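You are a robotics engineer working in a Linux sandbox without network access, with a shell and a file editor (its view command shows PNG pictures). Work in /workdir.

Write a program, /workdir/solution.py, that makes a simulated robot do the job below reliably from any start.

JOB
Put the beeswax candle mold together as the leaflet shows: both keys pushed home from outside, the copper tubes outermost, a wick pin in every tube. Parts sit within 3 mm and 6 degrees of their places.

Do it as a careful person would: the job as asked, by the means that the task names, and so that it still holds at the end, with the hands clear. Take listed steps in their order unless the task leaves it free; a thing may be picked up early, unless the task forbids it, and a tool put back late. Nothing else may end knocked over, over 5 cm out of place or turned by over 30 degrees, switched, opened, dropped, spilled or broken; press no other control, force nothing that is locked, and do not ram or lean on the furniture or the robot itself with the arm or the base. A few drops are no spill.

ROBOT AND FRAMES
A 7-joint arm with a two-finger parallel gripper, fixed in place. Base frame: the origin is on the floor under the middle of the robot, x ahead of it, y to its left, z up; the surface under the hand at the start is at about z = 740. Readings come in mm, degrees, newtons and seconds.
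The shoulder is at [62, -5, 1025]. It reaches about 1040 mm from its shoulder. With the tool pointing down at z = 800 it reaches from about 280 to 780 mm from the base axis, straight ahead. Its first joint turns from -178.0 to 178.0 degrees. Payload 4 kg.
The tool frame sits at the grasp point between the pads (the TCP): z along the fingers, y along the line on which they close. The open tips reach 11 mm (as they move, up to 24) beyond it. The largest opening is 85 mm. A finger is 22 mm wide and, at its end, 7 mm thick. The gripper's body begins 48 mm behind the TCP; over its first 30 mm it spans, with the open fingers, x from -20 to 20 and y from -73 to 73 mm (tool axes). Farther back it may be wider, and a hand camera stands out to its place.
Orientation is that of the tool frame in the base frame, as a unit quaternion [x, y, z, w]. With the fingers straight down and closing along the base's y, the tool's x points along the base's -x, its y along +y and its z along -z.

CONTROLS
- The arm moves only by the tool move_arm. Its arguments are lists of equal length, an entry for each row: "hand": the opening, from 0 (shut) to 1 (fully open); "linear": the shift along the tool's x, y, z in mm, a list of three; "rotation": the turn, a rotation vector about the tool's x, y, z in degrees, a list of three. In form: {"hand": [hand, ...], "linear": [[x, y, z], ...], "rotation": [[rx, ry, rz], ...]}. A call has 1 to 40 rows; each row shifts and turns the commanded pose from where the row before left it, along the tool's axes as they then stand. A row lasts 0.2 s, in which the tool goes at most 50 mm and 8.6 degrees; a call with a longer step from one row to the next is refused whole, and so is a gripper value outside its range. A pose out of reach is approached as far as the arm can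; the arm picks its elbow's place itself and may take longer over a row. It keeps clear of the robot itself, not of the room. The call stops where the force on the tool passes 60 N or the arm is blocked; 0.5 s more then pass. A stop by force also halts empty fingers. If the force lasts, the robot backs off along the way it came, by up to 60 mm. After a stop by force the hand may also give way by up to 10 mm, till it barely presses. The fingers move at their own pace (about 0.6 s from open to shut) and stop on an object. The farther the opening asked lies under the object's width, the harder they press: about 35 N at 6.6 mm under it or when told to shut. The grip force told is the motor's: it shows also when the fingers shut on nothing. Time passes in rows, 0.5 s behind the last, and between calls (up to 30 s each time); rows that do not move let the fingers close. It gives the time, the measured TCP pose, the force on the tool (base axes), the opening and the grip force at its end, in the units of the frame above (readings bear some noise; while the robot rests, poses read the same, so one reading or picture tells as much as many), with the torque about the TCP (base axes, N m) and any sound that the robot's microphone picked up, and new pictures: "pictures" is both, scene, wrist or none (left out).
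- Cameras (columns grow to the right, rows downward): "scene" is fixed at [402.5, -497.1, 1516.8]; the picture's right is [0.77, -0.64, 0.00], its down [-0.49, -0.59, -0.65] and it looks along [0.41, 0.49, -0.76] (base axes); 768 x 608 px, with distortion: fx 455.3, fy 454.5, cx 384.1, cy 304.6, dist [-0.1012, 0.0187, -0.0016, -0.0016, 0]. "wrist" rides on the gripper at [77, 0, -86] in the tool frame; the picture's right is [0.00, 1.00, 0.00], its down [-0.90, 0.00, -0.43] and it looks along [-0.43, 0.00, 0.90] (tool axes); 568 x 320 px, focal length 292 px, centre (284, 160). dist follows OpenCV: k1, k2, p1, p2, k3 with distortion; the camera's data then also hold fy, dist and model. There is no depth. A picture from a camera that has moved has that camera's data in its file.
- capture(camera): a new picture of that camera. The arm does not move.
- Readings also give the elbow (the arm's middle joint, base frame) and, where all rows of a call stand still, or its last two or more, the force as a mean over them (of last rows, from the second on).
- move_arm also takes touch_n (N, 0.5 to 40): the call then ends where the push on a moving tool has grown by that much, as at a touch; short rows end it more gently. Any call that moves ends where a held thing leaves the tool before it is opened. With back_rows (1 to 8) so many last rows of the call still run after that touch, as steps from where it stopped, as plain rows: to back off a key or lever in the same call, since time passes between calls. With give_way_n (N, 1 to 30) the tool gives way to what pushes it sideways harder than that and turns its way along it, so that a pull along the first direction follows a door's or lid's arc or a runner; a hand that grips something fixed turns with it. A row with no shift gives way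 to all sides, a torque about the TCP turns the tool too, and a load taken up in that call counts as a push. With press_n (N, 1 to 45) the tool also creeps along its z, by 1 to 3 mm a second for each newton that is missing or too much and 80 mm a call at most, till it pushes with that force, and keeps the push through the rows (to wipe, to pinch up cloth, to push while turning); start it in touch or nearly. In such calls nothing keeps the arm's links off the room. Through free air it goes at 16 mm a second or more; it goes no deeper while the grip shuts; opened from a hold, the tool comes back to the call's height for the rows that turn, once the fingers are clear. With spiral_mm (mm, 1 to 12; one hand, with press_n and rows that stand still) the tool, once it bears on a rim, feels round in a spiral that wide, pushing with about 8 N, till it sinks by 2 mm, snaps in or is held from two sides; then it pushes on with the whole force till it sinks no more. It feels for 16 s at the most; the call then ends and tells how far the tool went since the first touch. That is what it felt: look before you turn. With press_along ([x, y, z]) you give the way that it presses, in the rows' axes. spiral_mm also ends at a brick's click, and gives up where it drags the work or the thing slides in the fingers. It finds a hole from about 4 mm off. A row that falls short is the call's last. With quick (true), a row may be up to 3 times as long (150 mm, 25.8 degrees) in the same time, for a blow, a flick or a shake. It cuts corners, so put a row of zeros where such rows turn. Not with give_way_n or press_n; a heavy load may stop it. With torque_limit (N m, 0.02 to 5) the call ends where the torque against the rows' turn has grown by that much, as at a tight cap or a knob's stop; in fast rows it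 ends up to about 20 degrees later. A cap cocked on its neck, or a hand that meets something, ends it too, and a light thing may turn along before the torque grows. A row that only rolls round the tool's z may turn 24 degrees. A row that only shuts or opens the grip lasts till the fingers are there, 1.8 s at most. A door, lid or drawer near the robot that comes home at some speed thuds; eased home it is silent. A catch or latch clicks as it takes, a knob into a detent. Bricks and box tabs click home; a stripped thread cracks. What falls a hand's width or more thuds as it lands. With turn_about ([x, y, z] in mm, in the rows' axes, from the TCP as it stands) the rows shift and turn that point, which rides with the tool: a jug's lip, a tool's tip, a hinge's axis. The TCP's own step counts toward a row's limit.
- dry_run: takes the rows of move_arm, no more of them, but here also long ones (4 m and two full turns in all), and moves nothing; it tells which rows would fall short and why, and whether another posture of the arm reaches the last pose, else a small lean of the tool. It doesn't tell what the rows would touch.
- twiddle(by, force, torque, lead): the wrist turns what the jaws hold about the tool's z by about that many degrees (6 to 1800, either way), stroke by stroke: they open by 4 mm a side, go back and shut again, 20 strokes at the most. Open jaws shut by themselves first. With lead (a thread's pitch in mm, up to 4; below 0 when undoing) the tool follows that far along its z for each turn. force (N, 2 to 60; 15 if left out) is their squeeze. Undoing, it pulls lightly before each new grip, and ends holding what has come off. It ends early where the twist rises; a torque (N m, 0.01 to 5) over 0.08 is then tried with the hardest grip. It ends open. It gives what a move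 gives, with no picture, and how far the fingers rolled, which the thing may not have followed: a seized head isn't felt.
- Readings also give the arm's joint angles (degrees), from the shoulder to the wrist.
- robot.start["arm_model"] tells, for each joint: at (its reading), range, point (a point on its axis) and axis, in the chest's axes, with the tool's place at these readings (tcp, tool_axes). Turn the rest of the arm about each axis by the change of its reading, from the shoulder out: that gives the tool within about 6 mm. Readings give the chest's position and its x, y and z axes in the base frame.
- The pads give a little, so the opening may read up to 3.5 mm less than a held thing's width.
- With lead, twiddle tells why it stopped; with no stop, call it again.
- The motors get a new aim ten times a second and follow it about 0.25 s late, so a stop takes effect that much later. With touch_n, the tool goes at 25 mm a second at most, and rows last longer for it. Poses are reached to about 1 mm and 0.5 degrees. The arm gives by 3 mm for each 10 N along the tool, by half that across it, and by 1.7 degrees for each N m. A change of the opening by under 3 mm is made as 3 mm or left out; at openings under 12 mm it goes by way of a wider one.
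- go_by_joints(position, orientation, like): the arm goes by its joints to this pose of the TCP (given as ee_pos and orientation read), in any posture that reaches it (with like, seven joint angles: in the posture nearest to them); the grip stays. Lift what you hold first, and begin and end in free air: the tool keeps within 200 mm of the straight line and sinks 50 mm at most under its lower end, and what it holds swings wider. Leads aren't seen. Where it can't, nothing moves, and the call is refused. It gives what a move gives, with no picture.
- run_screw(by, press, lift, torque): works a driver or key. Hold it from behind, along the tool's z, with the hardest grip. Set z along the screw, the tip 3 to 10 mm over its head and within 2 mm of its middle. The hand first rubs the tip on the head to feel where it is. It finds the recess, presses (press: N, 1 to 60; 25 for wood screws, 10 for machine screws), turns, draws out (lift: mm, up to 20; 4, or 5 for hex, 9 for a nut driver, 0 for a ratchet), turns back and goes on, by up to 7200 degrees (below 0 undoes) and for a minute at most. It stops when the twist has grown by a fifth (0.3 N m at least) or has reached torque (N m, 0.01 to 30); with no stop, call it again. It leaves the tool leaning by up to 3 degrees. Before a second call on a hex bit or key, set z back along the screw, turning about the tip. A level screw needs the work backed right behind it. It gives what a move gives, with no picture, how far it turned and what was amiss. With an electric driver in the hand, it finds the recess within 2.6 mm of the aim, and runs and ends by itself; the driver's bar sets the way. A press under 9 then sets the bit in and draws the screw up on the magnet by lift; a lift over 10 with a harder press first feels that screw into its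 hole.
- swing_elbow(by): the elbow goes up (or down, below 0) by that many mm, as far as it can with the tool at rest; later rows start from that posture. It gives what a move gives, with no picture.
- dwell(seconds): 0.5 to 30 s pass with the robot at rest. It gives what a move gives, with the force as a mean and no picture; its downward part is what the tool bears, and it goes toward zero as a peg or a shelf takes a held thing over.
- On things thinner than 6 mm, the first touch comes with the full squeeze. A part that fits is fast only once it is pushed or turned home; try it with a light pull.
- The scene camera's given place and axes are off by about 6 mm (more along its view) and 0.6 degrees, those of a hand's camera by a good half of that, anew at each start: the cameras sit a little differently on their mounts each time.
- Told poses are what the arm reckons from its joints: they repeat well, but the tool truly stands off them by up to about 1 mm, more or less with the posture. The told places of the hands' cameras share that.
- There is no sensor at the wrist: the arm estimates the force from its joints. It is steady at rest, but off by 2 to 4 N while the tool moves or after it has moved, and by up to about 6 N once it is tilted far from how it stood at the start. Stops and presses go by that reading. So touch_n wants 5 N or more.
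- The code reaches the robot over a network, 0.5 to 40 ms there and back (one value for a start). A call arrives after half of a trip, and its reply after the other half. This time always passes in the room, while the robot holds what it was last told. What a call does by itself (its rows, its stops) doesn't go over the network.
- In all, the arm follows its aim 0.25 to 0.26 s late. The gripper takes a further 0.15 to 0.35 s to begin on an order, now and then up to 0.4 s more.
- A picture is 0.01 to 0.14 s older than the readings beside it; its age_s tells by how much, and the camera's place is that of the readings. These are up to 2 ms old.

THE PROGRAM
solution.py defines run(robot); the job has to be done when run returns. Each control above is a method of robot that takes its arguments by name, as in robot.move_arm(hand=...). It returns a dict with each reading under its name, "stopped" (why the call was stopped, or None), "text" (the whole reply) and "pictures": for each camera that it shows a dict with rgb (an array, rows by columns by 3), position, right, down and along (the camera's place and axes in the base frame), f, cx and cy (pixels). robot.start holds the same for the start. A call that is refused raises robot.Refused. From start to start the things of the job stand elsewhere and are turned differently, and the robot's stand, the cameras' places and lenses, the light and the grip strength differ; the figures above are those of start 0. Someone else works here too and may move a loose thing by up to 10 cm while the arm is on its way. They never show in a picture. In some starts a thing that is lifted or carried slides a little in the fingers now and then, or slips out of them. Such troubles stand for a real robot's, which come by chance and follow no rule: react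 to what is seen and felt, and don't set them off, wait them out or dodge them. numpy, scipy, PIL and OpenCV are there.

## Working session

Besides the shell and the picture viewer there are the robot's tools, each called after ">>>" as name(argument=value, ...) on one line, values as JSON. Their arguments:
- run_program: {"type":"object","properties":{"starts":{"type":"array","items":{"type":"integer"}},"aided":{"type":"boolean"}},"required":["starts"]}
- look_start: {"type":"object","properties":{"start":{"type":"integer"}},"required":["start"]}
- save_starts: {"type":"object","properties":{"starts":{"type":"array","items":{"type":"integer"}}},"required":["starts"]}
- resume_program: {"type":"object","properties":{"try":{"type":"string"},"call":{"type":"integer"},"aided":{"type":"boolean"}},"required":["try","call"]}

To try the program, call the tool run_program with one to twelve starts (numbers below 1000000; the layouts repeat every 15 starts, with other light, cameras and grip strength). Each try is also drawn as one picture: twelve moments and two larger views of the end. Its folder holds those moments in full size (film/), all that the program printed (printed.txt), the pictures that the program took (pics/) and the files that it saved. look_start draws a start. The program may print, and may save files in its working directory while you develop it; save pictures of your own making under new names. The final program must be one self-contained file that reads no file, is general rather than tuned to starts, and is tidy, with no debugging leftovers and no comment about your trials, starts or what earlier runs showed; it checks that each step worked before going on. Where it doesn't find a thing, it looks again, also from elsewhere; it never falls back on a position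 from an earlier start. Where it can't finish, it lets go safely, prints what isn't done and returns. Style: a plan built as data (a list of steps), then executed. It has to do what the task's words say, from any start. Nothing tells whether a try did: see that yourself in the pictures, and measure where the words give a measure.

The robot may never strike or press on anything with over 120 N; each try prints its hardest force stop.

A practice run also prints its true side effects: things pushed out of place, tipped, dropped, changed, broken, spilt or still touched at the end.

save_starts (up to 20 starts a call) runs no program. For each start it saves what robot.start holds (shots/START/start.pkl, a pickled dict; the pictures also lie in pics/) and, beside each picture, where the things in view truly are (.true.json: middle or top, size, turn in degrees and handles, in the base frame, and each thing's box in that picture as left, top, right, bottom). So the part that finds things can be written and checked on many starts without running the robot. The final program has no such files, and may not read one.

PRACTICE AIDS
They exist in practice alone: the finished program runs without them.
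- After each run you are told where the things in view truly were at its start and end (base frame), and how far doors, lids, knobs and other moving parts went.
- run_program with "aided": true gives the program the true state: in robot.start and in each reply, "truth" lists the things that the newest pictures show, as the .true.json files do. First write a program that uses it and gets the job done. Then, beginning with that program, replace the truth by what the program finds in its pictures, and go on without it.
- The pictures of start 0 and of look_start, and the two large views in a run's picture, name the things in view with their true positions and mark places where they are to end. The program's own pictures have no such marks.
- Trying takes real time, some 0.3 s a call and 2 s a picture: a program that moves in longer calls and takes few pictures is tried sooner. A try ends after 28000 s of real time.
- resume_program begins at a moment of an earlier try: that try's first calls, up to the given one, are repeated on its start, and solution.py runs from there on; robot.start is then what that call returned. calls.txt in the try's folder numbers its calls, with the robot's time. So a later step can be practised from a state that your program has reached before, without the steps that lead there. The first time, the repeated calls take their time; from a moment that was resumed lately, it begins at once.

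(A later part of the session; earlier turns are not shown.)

```bash
cd /workdir; cat src/20_parts.py src/65_hand.py
```

```text
# ---------------------------------------------------------------- the things of the job

TABLE = 740.0
TALLEST = 145.0
FLOORS = [TABLE + height for height in (4, 24, 50, 114)]
END_X = 118.0
TUBE_X = (np.arange(6) - 2.5) * 32.0
RACK_HOLES = [(x, y) for x in (-105.0, -40.0) for y in (-70.0, 0.0, 70.0)]
SOCKETS = [(-5.0, -72.0), (95.0, -72.0)]
TRAY_HEIGHT = 8.0
RACK_HEIGHT = 43.6

# Where parts can wait: on which carrier, at which poses on it, and from what height they are lowered there.
TUBE_HOMES = ("rack", [pose((x, y, 62)) for x, y in RACK_HOLES], 46)
HOMES = {"pewter": TUBE_HOMES, "copper": TUBE_HOMES,
         "pin": ("rack", [pose((x, y, 63.2)) for x in (40, 105) for y in (-70, 0, 70)], 60),
         "end": ("tray", [flat(x, y, 75.5, 90) for x, y in SOCKETS], 28),
         "strip": ("tray", [pose((x, y, 18)) for x, y in ((0, 15), (40, -8))], 20),
         "top": ("tray", [pose((0, -5, 15)), pose((0, 67, 23.5))], 24)}


def tube_shape(metal):
    return Shape([(metal, lathe((14.2, 54), (14.2, 40))), (metal, lathe((11.1, 40), (9.35, -38), (3.55, -54)))],
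                 [(ring(10.1, 54), Z)], step=3.0)


def pin_shape():
    fin = np.vstack([box(17, 2.4, (26, 30.5)), rectangle(6, 2.4, 19)])
    cross = [("brass", c @ turn(Z, a)) for a in (0, 90) for c in (box(26, 2.4, (30.5, 33)), fin)]
    return Shape([("red", lathe((5.6, 55.5), (7.4, 52.3), (7.4, 33))),
                  ("brass", np.vstack([ring(1.55, z, sides=6) for z in (-55.5, 30.5)]))] + cross, step=2.5)


def end_shape():
    hole = np.array([(0, -5.7, 38.4), (0, 5.7, 38.4), (0, 5.7, 51.1), (0, -5.7, 51.1)])
    return Shape([("wood", box(14, 56, (-49.5, 25))),
                  ("wood", np.vstack([box(14, 36, (25, 62.5)), rectangle(9, 28, 67)])),
                  ("wood", np.vstack([box(14, 36, (-63, -49.5)), rectangle(9, 30, -67)]))],
                 [(hole + 7 * s * X, s * X) for s in (-1, 1)], step=3.0)


SHAPES = {
    "base": Shape([("wood", box(290, 90, 24))],
                  [(rectangle(197.8, 31.7, 12), Z)] + [(rectangle(15.2, 37.2, 12, s * END_X), Z) for s in (-1, 1)]),
    "strip": Shape([("rubber", box(196, 30, 20))], [(ring(9.7, 10, x), Z) for x in TUBE_X]),
    "end": end_shape(),
    "top": Shape([("wood", box(290, 56, 14))],
                 [(c, s * Z) for s in (-1, 1) for c in [ring(11.8, 7 * s, x) for x in TUBE_X]
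                  + [rectangle(15.4, 37.4, 7 * s, x) for x in (-END_X, END_X)]]),
    "key": Shape([("cream", box((2, 24), 18, (-10, 9.6))),
                  ("cream", np.vstack([box((-18, 2), 10.3, (-10, 1.1)), box((-24, -23), 6, (-8, -1))]))], step=2.0),
    "pewter": tube_shape("pewter"),
    "copper": tube_shape("copper"),
    "pin": pin_shape(),
    "tray": Shape([("slate", box(299.5, 209.5, (0, TRAY_HEIGHT)))]
                  + [("pine", box(60, 38, (8, 26)) + (x, y, 0)) for x, y in SOCKETS]
                  + [("pine", box(8, 60, (8, 16.5)) + (x, 67, 0)) for x in (-96, 96)], step=6.0),
    "rack": Shape([("slate", box(279.5, 209.5, (0, TRAY_HEIGHT))),
                   ("pine", box((-130, -15), 190, (8, RACK_HEIGHT))), ("pine", box((20, 125), 190, (8, 58)))],
                  [(ring(11.3, RACK_HEIGHT, x, y, 12), Z) for x, y in RACK_HOLES], step=6.0),
    "leaflet": Shape([("white", box((0, 3), 410, (0, 298)) @ turn(Y, 30).T + (-94, 0, 1.5)),
                      ("white", box(188, 410, (0, 2)))], step=10.0),
    "pan": Shape([("laundry", np.vstack([ring(radius, z, x, y, 12) for radius, z in ((32, 0), (35, 74))
                                         for x, y, _ in rectangle(160, 220, 0)]))], step=10.0),
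}

# The ways each thing can rest, as turns from upright; things that stay where they are only stand level.
UPRIGHT = np.eye(3)
STANCES = {"strip": [UPRIGHT, turn(X, 90)], "top": [UPRIGHT], "end": [UPRIGHT, turn(Y, 90)],
           "key": [UPRIGHT, turn(X, 90), turn(X, -90), turn(Y, -16) @ turn(X, 180), turn(Y, 90)],
           "pewter": [UPRIGHT, turn(Y, 25), turn(Y, 86.5), turn(Y, 180)], "pin": [UPRIGHT, turn(Y, 85) @ turn(Z, 45)]}
STANCES["copper"] = STANCES["pewter"]
ROUND = ("pewter", "copper", "pin")
INVENTORY = {"base": 1, "leaflet": 1, "pan": 1, "rack": 1, "top": 1, "end": 2, "strip": 1, "tray": 1,
             "pin": 6, "pewter": 4, "copper": 2, "key": 2}
LARGE = list(INVENTORY)[:8]
SCENERY = ("leaflet", "pan")
CARRIERS = ("rack", "tray")
HALF_TURN = [np.eye(4), spin(Z, 180)]
SYMMETRY = {"base": HALF_TURN, "strip": HALF_TURN, "top": HALF_TURN, "end": HALF_TURN, "pan": HALF_TURN,
            "pin": [spin(Z, a) for a in range(0, 360, 90)]}

# Poses in which a thing looks much the same, and which a search therefore tries as well.
LOOKALIKES = {"strip": [pose((x, 0, 0)) for x in (-32, 32)], "top": [pose((x, 0, 0)) for x in (-32, 32)],
              "pewter": [spin(Y, 173)], "copper": [spin(Y, 173)], "key": [spin(X, a) for a in (90, 180, 270)]}

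# Ranges of red over green, blue over green and brightness, as logarithms and relative to the table's.
COLOURS = {"table": ((-0.04, 0.07), (-0.25, 0.08), (-0.5, 0.3)), "pine": ((-0.03, 0.25), (-1.8, -0.07), (-1.3, 0.2)),
           "cream": ((-0.16, 0.1), (-0.6, 0.27), (-1.0, 0.5)), "wood": ((0.27, 0.95), (-1.6, 0.2), (-2.4, -0.2)),
           "copper": ((0.2, 0.95), (-2.2, 0.1), (-2.4, 0.2)), "red": ((0.8, 2.0), (-1.6, 0.6), (-1.5, 0.0)),
           "pewter": ((-0.55, -0.05), (0.1, 0.85), (-1.55, 0.4)), "slate": ((-0.55, 0.05), (0.2, 0.9), (-2.4, -0.45)),
           "rubber": ((-0.06, 0.45), (0.1, 0.9), (-2.7, -1.35)), "white": ((-0.4, -0.06), (0.17, 0.7), (-0.8, 0.5)),
           "laundry": ((-1.8, -0.05), (-0.4, 0.7), (-1.6, 0.5))}


def apart(kind, poses, T):
    """How far any corner of a thing at each of these poses is from where T puts it, symmetry allowed for."""
    corners = SHAPES[kind].corners
    marks = box(*np.column_stack([corners.min(0), corners.max(0)])) * ((0, 0, 1) if kind in ROUND else 1)
    placed = marks @ poses[..., :3, :3].mT + poses[..., None, :3, 3]
    return np.min([np.linalg.norm(placed - apply(T @ S, marks), axis=-1).max(-1)
                   for S in SYMMETRY.get(kind, [np.eye(4)])], axis=0)


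@dataclass(eq=False)
class Thing:
    kind: str
    pose: np.ndarray
    place: np.ndarray = None  # its pose relative to the base, once it belongs to the mold
    astray: bool = False  # it has fallen, and lies only somewhere near its pose

    @property
    def shape(self):
        return SHAPES[self.kind]

    @property
    def body(self):
        return self.shape, self.pose


# ---------------------------------------------------------------- the hand

def tip_reach(width):
    """How far the finger tips stand beyond the TCP at this opening."""
    return np.sqrt(57.15 ** 2 - (width / 2 - 4.9) ** 2) - 32.6


@lru_cache(maxsize=None)
def finger_shape(width):
    """Both fingers in the tool frame at an opening in whole mm."""
    def link(half, *outline):
        return np.array([(x, y, z) for x in (-half, half) for y, z in outline], float)

    y, z = width / 2, tip_reach(width)
    elbow = 54 + 0.2 * width
    finger = [link(11, (y, z - 38), (y, z - 3), (y + 7, z - 3), (y + 7, z - 38)),
              link(8, (y, z - 3), (y, z), (y + 7, z), (y + 7, z - 3)),
              link(8, (y + 7, z - 42), (y + 7, z - 6.5), (y + 13.5, z - 6.5), (y + 13.5, z - 42)),
              link(14, (y + 1, z - 38), (y + 15, z - 38), (y + 32, z - 46), (y + 32, z - 58), (y + 1, z - 54)),
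              link(14, (y + 19, z - 52), (y + 32, z - 48), (elbow + 2, -64), (elbow, -88), (30, -92)),
              link(20, (y + 1, z - 42), (y + 14, z - 42), (22, -80), (5, -80))]
    return Shape([("hand", c * (1, s, 1)) for c in finger for s in (-1, 1)])


WRIST = Shape([("hand", c) for c in (
    box(40, 84, (-80, -52)), lathe((42, -76), (44, -140)), lathe((48, -140), (50, -360)),
    box((66, 106), 40, (-122, -86)), box((40, 100), 96, (-200, -122)), box((-76, -40), 44, (-140, -88)))], step=8.0)


# ---------------------------------------------------------------- taking and setting down

TOUCH = 8.0
PUSH = 20.0
FINE = (6, 4, 3, 2, 1.5, 1.5)
SEEN = {"pin": 0.3}
RETRY_OFFSETS = [(0, 0), (0, 0), (1.2, 0), (-1.2, 0), (0, 1.2), (0, -1.2)]


def seen_enough(kind, score):
    return score > SEEN.get(kind, 0.45)


def column(centre, radius):
    return Solid(lathe((radius, 0), (radius, 2000)) + centre * (1, 1, 0))


class Hand(Bench):
    """Finds single parts again, takes them and sets them down."""

    def study(self, thing, views, starts, belief=stiffness(3, 5)):
        """How well the pictures bear out the thing near the best of these poses, and its pose there."""
        looks = self.looks(views, thing)
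        fits = [fit(T, [(thing.shape, np.eye(4), looks)], belief, FINE) for T in starts]
        return max(((quality(thing.shape, T, looks), T) for T in fits), key=lambda pair: pair[0])

    def close_looks(self, thing, count=2, further=0, like=None):
        marks, distance = apply(thing.pose, thing.shape.skin[0][:40]), max(190, 1.8 * thing.shape.radius) + further
        views, without = [], self.mold if thing.kind == "base" else [thing]
        for _ in range(count):
            views.append(self.look(marks, distance, without, like, views))
        return views

    def sighted(self, thing, views, radius, floors):
        """Whether the pictures show a loose part within a radius of where it was; notes its pose if so."""
        score, T = self.study(thing, views, [thing.pose])
        if score < 0.7 or apart(thing.kind, T, thing.pose) > 4:
            area = column(thing.pose[:3, 3], radius)
            starts = [U for anywhere in (False, True)
                      for _, U in self.find(thing.kind, views, area, floors, 1, [thing], [T], anywhere)]
            score, T = self.study(thing, views, [T, *starts])
        self.score = score
        if seen_enough(thing.kind, score):
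            thing.pose = T
        return seen_enough(thing.kind, score)

    def locate(self, thing):
        """Looks at a loose part from close by; if it has gone from there, looks round for it."""
        def close_by():
            return self.sighted(thing, self.close_looks(thing), 20, [thing.shape.lowest(thing.pose)])

        if not thing.astray and close_by():
            return
        thing.astray = False
        if not (self.sighted(thing, self.close_looks(thing, 3, 170), 170, FLOORS) and close_by()):
            self.things.remove(thing)
            raise Trouble(f"the {thing.kind} is not where it was")

    def check_mold(self, views):
        """Corrects the mold's place from these pictures; if it has gone from there, looks round for it."""
        base = self.one("base")
        before = base.pose
        if self.fit_mold(views) > 0.4:
            return
        self.move_mold(before)
        views = self.close_looks(base, 3, 130)
        found = self.find("base", views, column(before[:3, 3], 170), [TABLE], 1, self.mold, [before])
        if found:
            self.move_mold(min((found[0][1] @ twist for twist in HALF_TURN), key=lambda T: angle(T[:3, 0], before[:3, 0])))
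            self.fit_mold(views)
            self.fit_mold(self.close_looks(base))
        raise Trouble("the mold was not where it had been")

    def pick(self, thing, grasp):
        thing.pose = thing.pose @ grasp.take.twist
        tool = thing.pose @ inv(grasp.hold)
        self.arm.grip(grasp.take.opening)
        view = self.go(shifted(tool, APPROACH * backward(tool)))
        score, T = self.study(thing, [view], [thing.pose], stiffness((0.5, 0.5, 0.15), 0.5))
        if not seen_enough(thing.kind, 1.6 * score) or apart(thing.kind, T, thing.pose) > 4:
            raise Trouble(f"the {thing.kind} has moved")
        thing.pose, tool = T, T @ inv(grasp.hold)
        if self.arm.move(tool, step=6, settle=1, touch_n=TOUCH):
            raise Trouble(f"the fingers met something on their way to the {thing.kind}")
        self.arm.grip(grasp.pinch.width - 10)
        if abs(self.arm.width - grasp.pinch.width + 1) > 4:
            raise Trouble(f"the fingers did not close on the {thing.kind}")
        self.held, self.hold, self.pinch = thing, grasp.hold, grasp.pinch
        rises = [shifted(thing.pose, by * Z) for by in range(20, 130, 10)]
        free = clearance(thing.shape, rises, self.bodies(thing), TABLE) > 12
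        lifted = self.planner.within_reach(rises[np.argmax(free) if free.any() else -1] @ inv(self.hold))
        self.arm.move(shifted(self.arm.aim, 12 * Z), lifted, step=12, settle=2, picture=True)
        self.check_hold(self.picture())

    def shove(self, thing, tool, shift):
        """Pushes a part along with the shut fingers."""
        way, slack = unit(shift), clearance(finger_shape(0), tool, [thing.body], -FAR)[0]
        self.arm.grip(0)
        self.go(shifted(tool, APPROACH * Z))
        self.arm.move(tool, shifted(tool, shift + slack * way), step=5, settle=1, touch_n=TOUCH)
        thing.pose = shifted(thing.pose, way * max(0, (self.arm.tool - tool)[:3, 3] @ way - slack))
        self.arm.move(shifted(self.arm.aim, -4 * way), shifted(self.arm.aim, -4 * way + APPROACH * Z), step=12, picture=True)
        self.picture()

    def check_hold(self, view):
        """Measures how the part sits in the fingers; a slip is believed only where it fits clearly better."""
        thing = self.held
        self.check_grip()
        pivot = view.tool @ pose(apply(self.hold, self.pinch.centre))
        member = (thing.shape, inv(pivot) @ view.tool @ self.hold, self.looks([view], thing))
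        slips = np.array([shifted(pivot, -by * backward(view.tool)) @ spin(Y, a) for by in range(0, 16, 3) for a in range(-40, 41, 4)])
        likely = slips[np.argsort(-likeness(thing.shape, slips @ member[1], member[2]))[:3]]
        starts = [(pivot, (0.4, 0.15, 0.15), 0.8)] + [(T, (1, 0.3, 1), 3) for T in (pivot, *likely)]
        fits = [fit(T, [member], stiffness(shift, (0.2, pitch, 0.2), view.tool[:3, :3]), FINE) for T, shift, pitch in starts]
        moves = np.array([difference(T, pivot) for T in fits]) * (1, 1, 1, 20, 20, 20)
        fits = [T @ member[1] for T in fits]
        scores = [quality(thing.shape, T, member[2]) - min(0.14, 0.03 * np.linalg.norm(move)) for T, move in zip(fits, moves)]
        self.scores = scores
        thing.pose = fits[np.argmax(scores)]
        self.hold = inv(view.tool) @ thing.pose

    def check_grip(self):
        if self.held and self.arm.width < self.pinch.width - 6:
            thing, self.held = self.held, None
            thing.pose, thing.astray = pose((*(self.arm.tool @ self.hold)[:2, 3], TABLE + 20)), True
            raise Trouble(f"the {thing.kind} slipped out of the fingers")

    def dock_at(self, place):
        return Berth(self.planner, self.held, place, 5, 0.2).dock(inv(self.hold), self.pinch.width)

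    def put(self, place):
        """Sets the held part in its place under a force guard, trying again a little aside if it meets a rim."""
        dock, in_mold = self.dock_at(place), place.carrier is self.one("base")

        def goal(share):
            short = unit(place.way) * dock.early
            return shifted(place.pose @ dock.twist @ inv(self.hold), short + share * (place.way - short))

        if in_mold and self.held.shape.radius > 90:
            self.check_mold(self.close_looks(place.carrier, 1, like=goal(1)))
        view = self.go(goal(1))
        for offset in RETRY_OFFSETS:
            for _ in range(3):
                self.check_hold(view)
                self.check_carrier(place.carrier, view)
                error = difference(goal(1), self.arm.tool)
                if np.linalg.norm(error[:3]) + 100 * np.linalg.norm(error[3:]) < 3:
                    break
                dock = self.dock_at(place)
                if not dock:
                    raise Trouble(f"the {self.held.kind} has turned in the fingers")
                view = self.go(goal(1))
            inward = -unit(place.way)
            aside = place.pose[:3, :3] @ align(Z, place.entry) @ (*offset, 0)
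            self.arm.move(shifted(goal(0.8), aside), shifted(goal(0), aside + inward), step=6, settle=1, touch_n=TOUCH)
            self.check_grip()
            short = (goal(0) - self.arm.tool)[:3, 3] @ inward
            self.after_insert(short, inward, goal(0))
            if short + dock.early < place.early + 2.5:
                return self.release(dock.opening, place.pose @ dock.twist)
            self.arm.move(shifted(self.arm.aim, -inward * (np.linalg.norm(place.way) - dock.early - short)),
                          step=10, settle=2, picture=True)
            view = self.picture()
        raise Trouble(f"the {self.held.kind} does not go in")

    def check_carrier(self, carrier, view):
        """Corrects the place of the mold or the rack from the picture taken just above it."""
        belief = stiffness((0.5, 0.5, 0.1), (0.05, 0.05, 0.2))
        if carrier is self.one("base"):
            before = carrier.pose
            if self.fit_mold([view], (4, 3, 2, 1.5, 1.5), belief=belief) < 0.3 and self.held.kind != "top":
                self.move_mold(before)
                self.check_mold(self.close_looks(carrier))
                raise Trouble("the mold had shifted")
        elif carrier:
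            carrier.pose = self.study(carrier, [view], [carrier.pose], belief)[1]

    def after_insert(self, *a):
        pass

    def release(self, opening, T):
        self.held.pose, self.held = T, None
        self.arm.grip(opening)
        self.back_off()

    def back_off(self):
        self.arm.move(shifted(self.arm.aim, APPROACH * backward(self.arm.aim)), step=12, picture=True)
        self.picture()
```

```bash
cd /workdir; cat src/70_job.py; cat dev/hooks.py
```

```text
# ---------------------------------------------------------------- the job

@dataclass(eq=False)
class Step:
    """The leaflet's stage, a part, its pose relative to the base, where it enters (in its own axes) and how early
    it may be let go. The order within a stage is free."""
    stage: int
    name: str
    kind: str
    local: np.ndarray
    entry: np.ndarray
    early: float


PLAN = [
    Step(2, "sealing strip", "strip", pose((0, 0, 12)), 20 * Z, 3),
    *[Step(3, f"end {i + 1}", "end", pose((x, 0, 61.5)), 28 * Z, 6) for i, x in enumerate((-END_X, END_X))],
    Step(4, "top", "top", pose((0, 0, 93.5)), 50 * Z, 4),
    *[Step(5, f"key {i + 1}", "key", spin(Z, a) @ pose((END_X + 5, 0, 110.7)), 32 * X, 8) for i, a in enumerate((180, 0))],
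    *[Step(6, f"tube {i + 1}", "copper" if i in (0, 5) else "pewter", pose((x, 0, 60.5)), 104 * Z, 9)
      for i, x in enumerate(TUBE_X)],
    *[Step(7, f"wick pin {i + 1}", "pin", pose((x, 0, 82.5)), 97 * Z, 6) for i, x in enumerate(TUBE_X)],
]

ATTEMPTS = 10
KEY_SPAN = (-12.0, 24.0)  # from the tenon's inner face to the back of a key that is home
PARK_STANCES = {"key": [UPRIGHT, turn(Y, 90)], "end": [turn(Y, 90)], "pewter": [turn(Y, 86.5)], "copper": [turn(Y, 86.5)],
                "pin": [STANCES["pin"][1]]}


class Job(Hand):
    """Decides what to do next for a step, until its part is seen to sit in its place."""

    def __init__(self, robot):
        super().__init__(robot)
        self.done = {}

    def place_of(self, step):
        return Place(self.one("base"), step.local, step.entry, step.early)

    def berth(self, thing, place=None, grain=15):
        return Berth(self.planner, thing, place or resting(thing.pose), grain)

    def choose(self, kind, place):
        """The handiest of the loose parts of a kind."""
        def loose():
            return [thing for thing in self.things if thing.kind == kind and thing.place is None]

        if not loose():
            self.survey()
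        if not loose():
            raise Trouble(f"no {kind} is in sight")
        things = sorted(loose(), key=lambda thing: (angle(thing.pose[:3, 2], Z) // 10, np.linalg.norm(thing.pose[:2, 3])))
        near = (thing for thing in things if apart(kind, thing.pose, place.pose) < 25)
        direct = (thing for thing in things if best_grasp(self.berth(thing), self.berth(thing, place)))
        return next(itertools.chain(near, direct, (thing for thing in things if best_grasp(self.berth(thing))), things))

    def stopovers(self, thing):
        """Places where a part can be set down for a new grip: its homes, then free spots on the table."""
        bodies = self.bodies(thing)
        for home in self.homes(thing.kind):
            if clearance(thing.shape, home.pose, self.bodies(thing, home.carrier), -FAR)[0] > 3:
                yield home
        for spot in self.planner.free_spots(thing, self.table_top):
            for stance, yaw in itertools.product(PARK_STANCES.get(thing.kind, [UPRIGHT]), (180, 135, 225, 90, 270, 45, 315, 0)):
                R = turn(Z, heading(spot) + yaw) @ stance
                T = pose(spot - thing.shape.lowest(pose(R=R)) * Z, R)
                if clearance(thing.shape, T, bodies, -FAR)[0] > 10 and self.table_top.distance(apply(T, thing.shape.corners)).max() < -15:
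                    yield Place(None, T, 20 * R[2], 2)

    def plan(self, thing, place):
        """A grasp that takes the part to its place, or else to a stopover from which it gets there, or None."""
        fallback = None
        for grain in (15, 5):
            source, goal = self.berth(thing, None, grain), self.berth(thing, place, grain)
            if not best_grasp(source):
                continue
            direct = best_grasp(source, goal)
            if direct:
                return direct
            for stopover in self.stopovers(thing):
                first = best_grasp(source, self.berth(thing, stopover, grain))
                if first and best_grasp(self.berth(thing, resting(stopover.pose)), self.berth(thing, place)):
                    return first
                fallback = fallback or first
        return fallback

    def set_aside(self):
        """Puts the held part down wherever that is safe."""
        stopover = next((place for place in self.stopovers(self.held) if self.dock_at(place)), None)
        try:
            if stopover:
                return self.put(stopover)
        except Trouble:
            self.check_grip()
        spot = self.planner.free_spots(self.held, self.table_top)[0]
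        T = self.arm.aim @ self.hold
        above = shifted(self.arm.aim, (spot - T[:3, 3]) * (1, 1, 0) + max(0, TABLE + TALLEST - self.held.shape.lowest(T)) * Z)
        self.go(self.planner.within_reach(above))
        drop = TABLE - 5 - self.held.shape.lowest(self.arm.aim @ self.hold)
        self.arm.move(shifted(self.arm.aim, drop * Z), step=6, touch_n=TOUCH)
        self.held.astray = True
        self.release(self.arm.width + 14, self.arm.tool @ self.hold)

    def in_slot(self, thing, place):
        """Whether the part is a key whose shank has entered its tenon."""
        return thing.kind == "key" and thing.shape.distance(apply(inv(thing.pose) @ place.pose, (0, 0, -4.5))) < 0

    def push_home(self, key, place):
        """Drives a key in with one finger behind its head and the other behind the tenon."""
        span, out = np.ptp(KEY_SPAN), max(0, (inv(place.pose) @ key.pose)[0, 3])
        middle = (np.mean(KEY_SPAN) + out / 2, 0, 3.5 + tip_reach(span))
        tool = max((place.pose @ pose(middle, pointing(-Z, yaw)) for yaw in (90, -90)), key=self.arm.kinematics.room)
        self.arm.grip(span + out + 20)
        self.go(shifted(tool, 30 * Z))
        if self.arm.move(tool, step=6, settle=1, touch_n=TOUCH):
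            raise Trouble("the fingers met something on their way to the key")
        self.arm.grip(span - 10)
        if abs(self.arm.width - span) > 2:
            raise Trouble("the key did not go home")
        key.pose = place.pose
        self.arm.grip(span + 20)
        self.back_off()

    def sits(self, thing, place, views):
        """Whether the pictures show a part in its place; it then belongs to the mold."""
        goal = min((place.pose @ twist for twist in equivalents(thing.kind, place.pose, 15)),
                   key=lambda T: angle(T[:3, 0], thing.pose[:3, 0]))
        score, thing.pose = self.study(thing, views, [shifted(goal, unit(place.way) * by) for by in (0, 5, 11)])
        error = difference(thing.pose, goal)
        tilt = angle(thing.pose[:3, 2], goal[:3, 2]) if thing.kind in ROUND else np.degrees(np.linalg.norm(error[3:]))
        self.verdict = score, error[:3].round(1), round(tilt, 1), round(np.degrees(error[5]), 1)
        thing.place = None
        if seen_enough(thing.kind, score) and np.linalg.norm(error[:3]) < 2.4 and tilt < 5:
            thing.place, thing.pose = inv(place.carrier.pose) @ goal, goal
        return thing.place is not None

    def seated(self, thing, place):
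        """Looks at a part that is about at its place, having pushed it home if it is a key."""
        if self.in_slot(thing, place):
            self.push_home(thing, place)
        if apart(thing.kind, thing.pose, place.pose) > 5:
            return False
        views = self.close_looks(thing)
        self.check_mold(views)
        return self.sits(thing, place, views)

    def advance(self, thing, place):
        """Takes a part to its place, or else to where it is easier to take. False if there is no way to."""
        grasp = self.plan(thing, place)
        if not grasp:
            push = best_push(self.planner, thing, self.table_top)
            if push:
                self.shove(thing, *push)
            return bool(push)
        self.pick(thing, grasp)
        self.deliver(place, grasp.place)
        return True

    def deliver(self, *places):
        place = next((place for place in places if self.dock_at(place)), None)
        if place:
            self.put(place)
        else:
            self.set_aside()

    def assemble(self, step):
        place, thing, troubles = self.place_of(step), None, 0
        for _ in range(ATTEMPTS):
            try:
                if self.held and troubles % 2:
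                    self.deliver(place)
                elif self.held:
                    self.set_aside()
                else:
                    if troubles == 4:
                        troubles += 1
                        self.survey()
                    thing = thing if thing in self.things else self.choose(step.kind, place)
                    self.locate(thing)
                    if not self.in_slot(thing, place) and not self.advance(thing, place):
                        print(f"{step.name}: the {step.kind} cannot be grasped where it is")
                        break
                if self.seated(thing, place):
                    self.done[step] = thing
                    break
            except Trouble as trouble:
                print(f"{step.name}: {trouble}")
                troubles += 1
                self.recover()
        if self.held:
            self.set_aside()

    def recover(self):
        try:
            self.check_grip()
        except Trouble as trouble:
            print(trouble)
        if not self.held:
            self.arm.grip(max(self.arm.opening, self.arm.width + 10))
        self.back_off()

    def inspect(self):
        """Looks the finished mold over, and reopens the steps whose parts are not seen in place even from close by."""
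        views = self.look_round(self.one("top"), 260, (0, 90, 180, 270))
        self.check_mold(views)
        for step, thing in list(self.done.items()):
            place = self.place_of(step)
            if step.stage > 4 and not (self.sits(thing, place, views) or self.sits(thing, place, self.close_looks(thing))):
                del self.done[step]

    def work(self):
        for _, stage in itertools.groupby(PLAN, lambda step: step.stage):
            stage = list(stage)
            for step in 2 * stage:
                if step not in self.done:
                    self.assemble(step)
            if any(step not in self.done for step in stage):
                return False
        self.inspect()
        return len(self.done) < len(PLAN)

    def withdraw(self):
        """Lets go of whatever is held and lifts the hand clear."""
        if self.held:
            self.set_aside()
        self.arm.move(self.planner.within_reach(shifted(self.arm.aim, max(0, 1060 - self.arm.aim[2, 3]) * Z)))


def run(robot):
    job = Job(robot)
    for _ in range(3):
        try:
            if not job.one("base"):
                job.survey()
            if not job.work():
                break
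        except Trouble as trouble:
            print(trouble)
    try:
        job.withdraw()
    except Trouble as trouble:
        print(trouble)
    left = [step.name for step in PLAN if step not in job.done]
    print("Not done: " + ", ".join(left) if left else "The mold is assembled.")


# ---- dev hooks
import time,pickle,builtins,traceback,os
np.set_printoptions(precision=1,suppress=True,linewidth=200)
_T0=time.time(); _J=[None]; _N=[0]
def log(*a):
    j=_J[0]; pre=f'[{_N[0]:3d} {j.arm.reply["t"]:5.0f} {time.time()-_T0:4.0f}]' if j else ''
    with open('log.txt','a') as f: builtins.print(pre,*a,file=f)
def print(*a): builtins.print(*a); log('PRINT',*a)
def dd(A,B,R=np.eye(3)): d=difference(A,B); return f'{R.T@d[:3]} {np.degrees(R.T@d[3:])}'
def _overlay(v,bodies,name):
    im=cv2.resize(v.rgb,None,fx=2,fy=2,interpolation=cv2.INTER_CUBIC)
    for k,(sh,T) in enumerate(bodies):
        for u in (v.edges(sh,T,v.cover([b for j,b in enumerate(bodies) if j!=k]))[1]+.5)*2-.5: cv2.circle(im,(int(round(u[0])),int(round(u[1]))),1,(0,255,255),-1)
    cv2.imwrite(f'o{_N[0]:03d}_{name}.jpg',im[...,::-1])
def _wrap(cls,name,after=None,before=None):
    f=getattr(cls,name)
    def g(self,*a,**k):
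        pre=before(self,*a,**k) if before else None
        r=f(self,*a,**k)
        if after: after(self,r,pre,*a,**k)
        return r
    setattr(cls,name,g)
def _read(self,r,pre,reply):
    if reply is not self.robot.start: _N[0]+=1
    t=reply.get('text','')
    if reply.get('stopped') or 'out of reach' in t or 'sound' in t.lower():
        log('   reply',reply.get('stopped'),'|',' '.join(l for l in t.split('\n') if 'out of reach' in l or 'sound' in l.lower())[:160],'F',self.force,'w',self.width)
_wrap(Arm,'read',_read)
_wrap(Bench,'__init__',lambda self,r,p,*a:_J.__setitem__(0,self))
def _state(self,name): pickle.dump((self.mount,[(t.kind,t.pose,t.place) for t in self.things],self.table_top.corners),open(f's{_N[0]:03d}_{name}.pkl','wb'))
_wrap(Bench,'survey',lambda self,*a:(log('survey',dd(self.mount[0],np.eye(4)),{k:sum(t.kind==k for t in self.things) for k in INVENTORY if sum(t.kind==k for t in self.things)!=INVENTORY[k]}),_state(self,'survey')))
_wrap(Hand,'locate',lambda self,r,pre,th,*a,**k:log('locate',th.kind,th.pose[:3,3],'up',(100*th.pose[:3,2]).round(),'moved',round(float(apart(th.kind,th.pose,pre)),1),'q',round(self.score,2)),lambda self,th,*a,**k:th.pose)
_wrap(Hand,'study',lambda self,r,pre,th,*a,**k:log('  study',th.kind,round(r[0],2),dd(r[1],th.pose)))
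_wrap(Job,'sits',lambda self,r,pre,th,*a:log('SEATED' if r else 'NOT SEATED',th.kind,round(self.verdict[0],2),*self.verdict[1:]))
def _ch(self,r,pre,view): log('  hold',[int(100*q) for q in self.scores],dd(self.hold,pre),'w',self.arm.width); _overlay(view,[self.held.body]+[t.body for t in self.mold if t.kind in('base','top','end')],'hold')
_wrap(Hand,'check_hold',_ch,lambda self,v:self.hold)
_wrap(Bench,'fit_mold',lambda self,r,pre,*a,**k:log('  mold',round(r,2),dd(self.one('base').pose,pre,pre[:3,:3])),lambda self,*a,**k:self.one('base').pose)
def _pk(self,th,g):
    a=th.pose@g.take.twist@inv(g.hold); K=self.arm.kinematics
    log(f'pick {th.kind} cost {g.cost:.1f} at {g.pinch.centre} w{g.pinch.width} tilt {angle(a[:3,2],-Z):.0f} open {g.take.opening:.0f} room {K.room(a):.0f} to',g.place.carrier and g.place.carrier.kind,g.place.pose[:3,3])
def _pt(self,pl):
    d=self.dock_at(pl); a=pl.pose@d.twist@inv(self.hold); K=self.arm.kinematics
    log(f'put cost {d.cost:.1f} tilt {angle(a[:3,2],-Z):.0f} open {d.opening:.0f} early {d.early} room {K.room(a):.0f} on',pl.carrier and pl.carrier.kind)
_wrap(Hand,'put',None,_pt)
_wrap(Job,'push_home',lambda self,*a:log('  squeezed'))
_wrap(Hand,'shove',None,lambda self,th,tool,shift:log('SHOVE',th.kind,th.pose[:3,3],shift,tool[:3,2]))
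_wrap(Job,'set_aside',None,lambda self:log('SET ASIDE'))
_wrap(Hand,'after_insert',lambda self,r,pre,short,inward,goal:log('  insert short',round(short,1),'F',self.arm.force,dd(self.arm.tool,goal,goal[:3,:3])))
_wrap(Hand,'pick',None,_pk)
_wrap(Job,'assemble',None,lambda self,step:(log('=====',step.name),_state(self,step.name.replace(' ',''))))
if os.path.exists('/workdir/dev/resume.txt'):
    _sv=Bench.survey
    def _resumed(self):
        Bench.survey=_sv; m,th,area=pickle.load(open(open('/workdir/dev/resume.txt').read().strip(),'rb'))
        self.mount[0]=m[0]; self.things[:]=[Thing(*t) for t in th]; self.table_top=Solid(area); self.picture()
        for s in list(PLAN):
            for t in self.things:
                if t.place is not None and t.kind==s.kind and np.linalg.norm((t.place-s.local)[:3,3])<4: t.place[:3,3]=s.local[:3,3]; self.done[s]=t
        self.move_mold(self.one('base').pose)
    Bench.survey=_resumed
```

```bash
cd /workdir; cat src/00_head.py src/30_view.py src/35_find.py
```

```text
"""Puts the candle mold together: strip, ends, top, keys, tubes, wick pins.

The hand camera finds the parts by fitting their known shapes to its pictures. Each step of PLAN looks at
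its part, picks a grasp that suits both the part and its place, measures the part in the fingers, sets it
in under a force guard and checks the outcome in a new picture. Lengths are in mm, angles in degrees.
"""
import itertools
from dataclasses import dataclass
from functools import cached_property, lru_cache

import cv2
import numpy as np
from scipy.ndimage import maximum_filter
from scipy.spatial import ConvexHull, KDTree
from scipy.spatial.transform import Rotation


class Trouble(Exception):
    """Something did not go as meant; the step is tried afresh."""




# ---------------------------------------------------------------- pictures

def way(vectors, count):
    """Sorts lines in a picture by their direction into so many classes."""
    return np.rint(np.arctan2(vectors[:, 1], vectors[:, 0]) * count / np.pi).astype(int) % count


class View:
    """A picture of the hand camera. `mount` is a one-item list with the camera's true place on its told one."""

    def __init__(self, picture, tool, width, mount):
        self.rgb, self.f = picture["rgb"], picture["f"]
        self.centre = np.array([picture["cx"], picture["cy"]]) - 0.5
        if "dist" in picture:
            lens = np.array([[self.f, 0, self.centre[0]], [0, picture["fy"], self.centre[1]], Z])
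            self.rgb = cv2.undistort(self.rgb, lens, np.array(picture["dist"]), None, lens * (1, self.f / lens[1, 1], 1))
        axes = np.column_stack([picture[k] for k in ("right", "down", "along")])
        self.told = pose(picture["position"], Rotation.from_matrix(axes).as_matrix())
        self.size = np.array(self.rgb.shape[1::-1])
        self.tool, self.width, self.mount = tool, width, mount
        self.patches, self.maps = {}, {}

    @property
    def camera(self):
        return self.told @ self.mount[0]

    def project(self, points):
        """Pixel and depth of points given in the base frame."""
        q = apply(inv(self.camera), points)
        return q[..., :2] / np.maximum(q[..., 2:], 1.0) * self.f + self.centre, q[..., 2]

    def may_show(self, centres, radius):
        pixels, depth = self.project(centres)
        slack = 0.7 * radius * self.f / np.maximum(depth, 1)[..., None]
        return (depth > 20) & (np.abs(pixels - self.centre) < self.size / 2 + slack).all(-1)

    def rays(self, pixels):
        return np.insert((pixels - self.centre) / self.f, 2, 1.0, axis=-1) @ self.camera[:3, :3].T

    def at_height(self, pixels, z):
        rays, eye = self.rays(pixels), self.camera[:3, 3]
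        return eye + rays * (z - eye[2]) / np.minimum(rays[..., 2:], -1e-3)

    @cached_property
    def lab(self):
        lab = cv2.cvtColor(self.rgb.astype(np.float32) / 255, cv2.COLOR_RGB2Lab)
        return cv2.GaussianBlur(lab * np.float32([1, 0.7, 0.7]), (0, 0), 0.6)

    @cached_property
    def tones(self):
        """Each pixel's two colour ratios and its brightness, as logarithms and relative to the table's."""
        r, g, b = np.moveaxis(np.log(cv2.GaussianBlur(self.rgb.astype(np.float32), (0, 0), 0.8) + 6), -1, 0)
        tones, table = np.stack([r - g, b - g, (r + g) / 2], -1), np.float32([0.23, -0.41, 5.1])
        for spread in ((0.11, 0.15, 0.45), (0.05, 0.08, 0.3)):
            like = tones[::2, ::2][(np.abs(tones[::2, ::2] - table) < spread).all(-1)]
            table = np.median(like, axis=0) if len(like) > 500 else table
        return tones - table

    def colour(self, material):
        """How well each pixel's colour suits the material, from 0 to 1."""
        if material not in self.maps:
            low, high = np.float32(COLOURS[material]).T
            inside = np.minimum(self.tones - low, high - self.tones) / np.float32([0.04, 0.1, 0.2])
            self.maps[material] = np.clip(inside.min(-1) + 0.5, 0, 1)
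            if material == "cream":
                paleness, table = self.tones[..., 2] - 3 * self.tones[..., 0], self.colour("table")
                around = cv2.blur(paleness * table, (121, 121)) / (cv2.blur(table, (121, 121)) + 0.1)
                self.maps[material] *= np.clip((paleness - around) / 0.18, 0.4, 1)
        return self.maps[material]

    @cached_property
    def strokes(self):
        """For each of eight directions, how near each pixel is to an edge that runs that way, from 0 to 255."""
        dy, dx = np.gradient(self.lab, axis=(0, 1))
        across = [np.linalg.norm(dy * np.float32(np.cos(a)) - dx * np.float32(np.sin(a)), axis=2)
                  for a in np.arange(8) * np.pi / 8]
        lines = [np.clip((across[k] - across[k - 4] - 0.6) / 2, 0, 1) for k in range(8)]
        return np.uint8(255 * np.minimum([2.2 * cv2.GaussianBlur(line, (0, 0), 3) for line in lines], 1))

    def patch(self, solid, T):
        """The window of the picture that a convex body covers, and its depth there."""
        pixels, depth = self.project(apply(T, solid.corners))
        low, high = np.clip([pixels.min(0) - 1, pixels.max(0) + 2], 0, self.size).astype(int)
        if depth.max() < 1 or (high <= low).any():
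            return None
        rays = self.rays(np.stack(np.meshgrid(np.arange(low[0], high[0]), np.arange(low[1], high[1])), -1))
        slope = np.tensordot((solid.normals @ T[:3, :3].T).astype(np.float32), rays.astype(np.float32), (1, 2))
        gap = solid.normals @ apply(inv(T), self.camera[:3, 3]) + solid.offsets
        with np.errstate(divide="ignore", invalid="ignore"):
            cut = -gap.astype(np.float32)[:, None, None] / slope
        enter, leave = np.where(slope < 0, cut, 0).max(0), np.where(slope > 0, cut, FAR).min(0)
        return np.s_[low[1]:high[1], low[0]:high[0]], np.where(enter < leave, enter, FAR)

    def render(self, bodies):
        """Depth picture of (shape, pose) pairs."""
        depth = np.full(self.rgb.shape[:2], FAR, np.float32)
        for shape, T in bodies:
            key = (id(shape), (inv(self.camera) @ T).round(3).tobytes())
            if key not in self.patches:
                self.patches[key] = [p for p in (self.patch(s, T) for s in shape.solids) if p]
            for window, patch in self.patches[key]:
                np.minimum(depth[window], patch, out=depth[window])
        return depth

    def cover(self, bodies, load=None):
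        """Depth from which on the bodies, the fingers and their load hide what lies behind, with a margin."""
        hand = [(finger_shape(round(self.width)), self.tool)] + ([(load[0], self.tool @ load[1])] if load else [])
        depth = np.minimum(cv2.erode(self.render(hand), np.ones((11, 11))), cv2.erode(self.render(bodies), np.ones((3, 3))) + 4)
        depth[:3], depth[-3:], depth[:, :3], depth[:, -3:] = 0, 0, 0, 0
        return depth

    def clear_of(self, bodies, margin):
        """Which pixels are more than a margin away from these bodies."""
        return cv2.erode(self.render(bodies), np.ones((2 * margin + 1,) * 2)) == FAR

    def seen(self, points, cover):
        """Which points are in plain view, and their pixels."""
        pixels, depth = self.project(points)
        whole = np.clip(np.rint(pixels), 0, self.size - 1).astype(int)
        return (depth > 20) & (depth < cover[whole[..., 1], whole[..., 0]]), pixels, whole

    def edges(self, shape, T, cover):
        """The shape's visible edge points: in the base frame, as pixels, and the edges' normals in the picture."""
        points, tangents, n1, n2, crease = shape.outline
        eye = apply(inv(T), self.camera[:3, 3])
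        towards = unit(eye - points)
        a, b = (towards * n1).sum(1), (towards * n2).sum(1)
        i = np.flatnonzero(((a > 0) != (b > 0)) | (crease & (a > 0.1) & (b > 0.1)))
        i = i[self.seen(apply(T, points[i]), cover)[0]]
        for solid in shape.solids:
            i = i[~solid.hides(points[i], eye)]
        world = apply(T, points[i])
        pixels = self.project(world)[0]
        along = self.project(apply(T, points[i] + 0.1 * tangents[i]))[0] - pixels
        return world, pixels, unit(along)[:, ::-1] * (1, -1)

    def nearest_edge(self, pixels, normals, reach):
        """Along each normal, the distance to the likeliest edge within reach (pixels) and its contrast."""
        steps = np.arange(-reach - 1, reach + 1.01, 0.5)
        profile = 0
        for side in (-1, 0, 1):
            grid = pixels[:, None] + steps[:, None] * normals[:, None] + side * normals[:, None, ::-1] * (1, -1)
            profile = profile + cv2.remap(self.lab, grid.astype(np.float32), None, cv2.INTER_CUBIC,
                                          borderMode=cv2.BORDER_REPLICATE) / 3
        slope = np.linalg.norm(profile[:, 2:] - profile[:, :-2], axis=2)
        before, here, after, steps = slope[:, :-2], slope[:, 1:-1], slope[:, 2:], steps[2:-2]
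        merit = (here >= before) * (here > after) * np.minimum(here, 8) * np.exp(-(steps / reach) ** 2)
        best = np.arange(len(pixels)), merit.argmax(1)
        shift = (before - after)[best] / np.minimum((before - 2 * here + after)[best], -1e-6)
        return steps[best[1]] + 0.25 * np.clip(shift, -2, 2), here[best] * (merit[best] > 0)

    def misfit(self, shape, T, cover, reach):
        """For each visible edge point: its place, its distance from the picture's edge (pixels), how that
        shrinks as the point moves, the contrast of that edge, and which of four ways it runs."""
        world, pixels, normals = self.edges(shape, T, cover)
        if not len(world):
            return world, np.zeros(0), world, np.zeros(0), np.zeros(0, int)
        offset, contrast = self.nearest_edge(pixels, normals, reach)
        q = apply(inv(self.camera), world)
        slope = np.column_stack([normals, -(normals * q[:, :2]).sum(1) / q[:, 2]]) * self.f / q[:, 2:]
        return world, offset, slope @ self.camera[:3, :3].T, contrast, way(normals, 4)


# ---------------------------------------------------------------- finding and fitting
# A "look" is a view together with its cover: the depth from which on other things hide what lies behind.

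def stiffness(shift, tilt, axes=np.eye(3)):
    """How firmly a pose is believed, from its likely errors along (mm) and about (degrees) the axes."""
    spread = np.r_[np.broadcast_to(shift, 3), np.radians(np.broadcast_to(tilt, 3))]
    frame = np.kron(np.eye(2), axes)
    return frame @ np.diag(spread ** -2.0) @ frame.T


LEVEL = stiffness((20, 20, 0.5), (0.1, 0.1, 10))
LOOSE = stiffness(8, 12)
SURE = {"pin": 0.4}


def fit(T, members, belief, reaches=(4, 3, 2, 1.5, 1.5), mount=None):
    """Moves a rigid group from T till its edges lie on those of the pictures. Each member is a shape, its pose
    in the group and its looks. With `mount`, the camera's place on the hand is corrected too."""
    expected = T
    for reach in reaches:
        normal, pull = np.zeros((12, 12)), np.zeros(12)
        normal[:6, :6], normal[6:, 6:] = belief, stiffness(4, 0.4) if mount else stiffness(1e-4, 1e-4)
        pull[:6] = belief @ difference(expected, T)
        if mount:
            pull[6:] = normal[6:, 6:] @ difference(np.eye(4), mount[0])
        for shape, place, looks in members:
            for view, cover in looks:
                points, offset, slope, contrast, _ = view.misfit(shape, T @ place, cover, reach)
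                axes, eye = view.camera[:3, :3], view.camera[:3, 3]
                rates = np.hstack([slope, np.cross(points - T[:3, 3], slope),
                                   -slope @ axes, -np.cross(points - eye, slope) @ axes])
                weight = np.clip((contrast - 0.8) / 4, 0, 1) / (1 + (4 * offset / reach) ** 2)
                normal += rates.T @ (rates * weight[:, None])
                pull += rates.T @ (weight * offset)
        change = np.linalg.solve(normal, pull)
        T = nudged(T, change[:6])
        if mount:
            mount[0] = nudged(mount[0], change[6:])
    return T


def colour_votes(shape, poses, view, cover):
    """For each pose, how many skin points show their own colour in the view, and how many are to be seen."""
    points, normals, materials = shape.skin
    votes = np.zeros((2, len(poses)))
    for material in sorted(set(materials) & set(COLOURS)):
        own = np.flatnonzero(materials == material)[:60]
        world = points[own] @ poses[:, :3, :3].mT + poses[:, None, :3, 3]
        facing = ((view.camera[:3, 3] - world) * (normals[own] @ poses[:, :3, :3].mT)).sum(-1) > 0
        seen, _, whole = view.seen(world, cover)
        votes += [(view.colour(material)[whole[..., 1], whole[..., 0]] * (seen & facing)).sum(1), (seen & facing).sum(1)]
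    return votes


def edge_votes(agreement, seen, groups, count):
    """As colour_votes, for edges: sums in groups of four ways to a pose, so that short edges count too."""
    total, number = (np.bincount(groups, w, 4 * count).reshape(count, 4) for w in (agreement * seen, seen))
    return np.array([(total / np.sqrt(number + 3)).sum(1), (number / np.sqrt(number + 3)).sum(1)])


def likeness(shape, poses, looks):
    """A quick measure of how well each of many poses explains the pictures."""
    points, tangents, n1, n2, crease = (column[::1 + len(shape.outline[0]) // 300] for column in shape.outline)
    colours, edges = np.zeros((2, 2, len(poses)))
    world, ahead = (p @ poses[:, :3, :3].mT + poses[:, None, :3, 3] for p in (points, points + tangents))
    for view, cover in looks:
        shown = view.may_show(poses[:, :3, 3], shape.radius)
        colours[:, shown] += colour_votes(shape, poses[shown], view, cover)
        eyes = np.einsum("ni,nij->nj", view.camera[:3, 3] - poses[:, :3, 3], poses[:, :3, :3])
        a, b = (eyes @ n.T > (points * n).sum(1) for n in (n1, n2))
        k, i = np.nonzero(((a != b) | (crease & a & b)) & shown[:, None])
        seen, pixels, whole = view.seen(world[k, i], cover)
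        ways = way(view.project(ahead[k, i])[0] - pixels, 8)
        edges += edge_votes(view.strokes[ways, whole[:, 1], whole[:, 0]] / 255, seen, 4 * k + ways // 2, len(poses))
    return edges[0] / (edges[1] + 5) * (0.2 + colours[0] / (colours[1] + 5))


def quality(shape, T, looks):
    """How well the pictures bear out the shape at this pose, from 0 to 1."""
    colours, edges = np.zeros((2, 2, 1))
    for view, cover in looks:
        colours += colour_votes(shape, T[None], view, cover)
        _, offset, _, contrast, ways = view.misfit(shape, T, cover, 2)
        edges += edge_votes(np.clip((contrast - 0.7) / 2, 0, 1) * np.exp(-(offset / 1.2) ** 2), np.ones(len(ways)), ways, 1)
    return (edges[0] / (edges[1] + 3) * np.minimum(1, 0.1 + 1.5 * colours[0] / (colours[1] + 1))).item()


def colour_map(material, points, looks):
    """How well the pictures agree on the material at each of these points; 0.3 where none shows it."""
    votes = np.zeros((2,) + points.shape[:-1], np.float32)
    for view, cover in looks:
        seen, _, whole = view.seen(points, cover)
        votes += [seen * view.colour(material)[whole[..., 1], whole[..., 0]], seen]
    return (votes[0] + 0.1) / (votes[1] + 0.33)


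def grid(low, high, cell):
    axes = [np.arange(a, b, cell) for a, b in zip(low[:2], high[:2])]
    return np.stack(np.meshgrid(*axes, [0.0], indexing="ij"), -1)[:, :, 0]


def guesses(kind, looks, area, floor):
    """Resting poses within an area (a Solid) at which the pictures show the thing's colours."""
    shape = SHAPES[kind]
    cell = float(np.clip(shape.radius / 18, 3.5, 8))
    border = int(shape.radius / cell) + 4
    ground = grid(area.corners.min(0) - border * cell, area.corners.max(0) + border * cell, cell)
    centres = ground[border:-border, border:-border]
    outside = area.distance(centres + floor * Z) > 0
    layer = lru_cache(maxsize=None)(lambda material, z: colour_map(material, ground + z * Z, looks))

    def correlate(points, materials):
        total = np.zeros(outside.shape, np.float32)
        for (x, y, z), material in zip(points, materials):
            i, j = round(x / cell) + border, round(y / cell) + border
            total += layer(material, 10 * round(z / 10))[i:i + total.shape[0], j:j + total.shape[1]]
        return total / len(points)

    found = []
    points, normals, materials = shape.skin
    shown = sorted(set(materials) & set(COLOURS))
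    for stance in STANCES.get(kind, [UPRIGHT]):
        height = floor - (shape.corners @ stance[2]).min()
        own = np.concatenate([np.flatnonzero((normals @ stance[2] > -0.1) & (materials == m))[:60 // len(shown)]
                              for m in shown])
        body = points[own] @ stance.T + height * Z
        halo = body + unit(body * (1, 1, 0) / (np.ptp(body, axis=0) + 1) ** 2) * np.ptp(body, axis=0)[:2].min()
        halo = np.clip(halo, body.min(0) - (9, 9, 0), body.max(0) + (9, 9, 0))
        is_round = kind in ROUND and abs(stance[2, 2]) > 0.99
        yaws = np.arange(0, 1 if is_round else 360, np.degrees(1.6 * cell / np.linalg.norm(body[:, :2], axis=1).max()))
        scores = np.array([correlate(body @ R.T, materials[own]) - 0.4 * correlate(halo[::2] @ R.T, materials[own[::2]]) - outside
                           for R in (turn(Z, yaw) for yaw in yaws)])
        peaks = np.argwhere((scores > 0.2) & (scores >= maximum_filter(scores, 3, mode="wrap")))
        found += [pose(centres[i, j] + height * Z, turn(Z, yaws[k]) @ stance)
                  for k, i, j in peaks[np.argsort(-scores[tuple(peaks.T)])[:400]]]
    return found


def best_apart(kind, scores, poses, count):
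    """The best poses, without those that nearly repeat a better one."""
    poses, kept = np.array(poses).reshape(-1, 4, 4)[np.argsort(-np.array(scores))], []
    while len(poses) and len(kept) < count:
        kept.append(poses[0])
        poses = poses[apart(kind, poses, poses[0]) > 8]
    return kept


def buried(shape, poses, bodies):
    """For each pose, the share of the shape that would be inside other bodies."""
    points = shape.skin[0][:40] @ poses[..., :3, :3].mT + poses[..., None, :3, 3]
    inside = np.zeros(points.shape[:-1], bool)
    for other, T in bodies:
        near = np.linalg.norm(points - T[:3, 3], axis=-1) < other.radius
        inside[near] |= other.distance(apply(inv(T), points[near])) < -1
    return inside.mean(-1)


def clash(kind, T, others):
    """Whether a thing at T would take the room of one of its kind at any of the other poses."""
    shape = SHAPES[kind]
    return any(apart(kind, T, U) < 20 or buried(shape, T, [(shape, U)]) > 0.05 for U in others)


def stirred(kind, poses, copies, random):
    """The poses, and copies of them that are shifted and turned a little at random."""
    corners, free = SHAPES[kind].corners, kind in STANCES
    lever = np.array([np.linalg.norm(np.cross(corners, axis), axis=1).max() for axis in (X, Y, Z)])
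    poses = np.repeat(np.reshape(poses, (-1, 4, 4)), copies, axis=0)
    steps = random.normal(size=(len(poses), 6)) * random.uniform(0.2, 1.3, (len(poses), 1))
    steps[::copies] = 0
    shifts = steps[:, :3] * (3 + 0.05 * free * np.ptp(corners, axis=0))
    poses[:, :3, 3] += np.einsum("nij,nj->ni", poses[:, :3, :3], shifts) * (1, 1, 0.7 * free)
    turns = steps[:, 3:] * np.minimum(5 / lever, 0.17) * (free, free, 1)
    poses[:, :3, :3] = poses[:, :3, :3] @ Rotation.from_rotvec(turns).as_matrix()
    return poses


def search(kind, looks, bodies, area, floors, count, hints=()):
    """Up to `count` things of a kind among known bodies, as pairs of quality and pose, best first."""
    shape, random = SHAPES[kind], np.random.default_rng(0)
    belief = stiffness((8, 8, 3), 10) if kind in STANCES else LEVEL
    queue = np.array([T for floor in floors for T in guesses(kind, looks, area, floor)]).reshape(-1, 4, 4)
    queue = queue[buried(shape, queue, bodies) < 0.5]
    queue = best_apart(kind, likeness(shape, queue, looks), queue, 300)
    taken = [T for other, T in bodies if other.radius == shape.radius]
    tried, found = [], []

    def consider(poses):
        for T in poses:
            near = [look for look in looks if look[0].may_show(T[:3, 3], shape.radius)]
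            T = fit(T, [(shape, np.eye(4), near)], belief, (6, 5, 4, 3, 2, 1.5))
            if shape.lowest(T) > TABLE - 6 and buried(shape, T, bodies) < 0.5:
                tried.append((quality(shape, T, near), T))
        found.clear()
        for score, T in sorted(tried, key=lambda pair: -pair[0]):
            if score > 0.25 and len(found) < count and not clash(kind, T, taken + [U for _, U in found]):
                found.append((score, T))

    consider(hints)
    for _ in range(2 + count):
        batch, queue = queue[:12], queue[12:]
        for _ in range(3):
            batch = stirred(kind, batch, 20, random)
            batch = batch[likeness(shape, batch, looks).reshape(-1, 20).argmax(1) + np.arange(0, len(batch), 20)]
        consider([*batch, *stirred(kind, [T for score, T in found if score < 0.78], 4, random)])
        sure = [T for score, T in found if score > SURE.get(kind, 0.66)]
        if len(sure) == count:
            break
        queue = [T for T in queue if not clash(kind, T, sure)]
    consider([T @ other for _, T in found for other in LOOKALIKES.get(kind, [])])
    return found


def table_top(looks, height):
    """The table's outline, a little widened, as a tall Solid."""
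    ground = grid((200, -800), (1050, 900), 10) + height * Z
    wood = cv2.morphologyEx(np.uint8(colour_map("table", ground, looks) > 0.6), cv2.MORPH_OPEN, np.ones((3, 3)))
    return Solid((ground[wood > 0][:, None] + box(30, 30, 600)).reshape(-1, 3))
```

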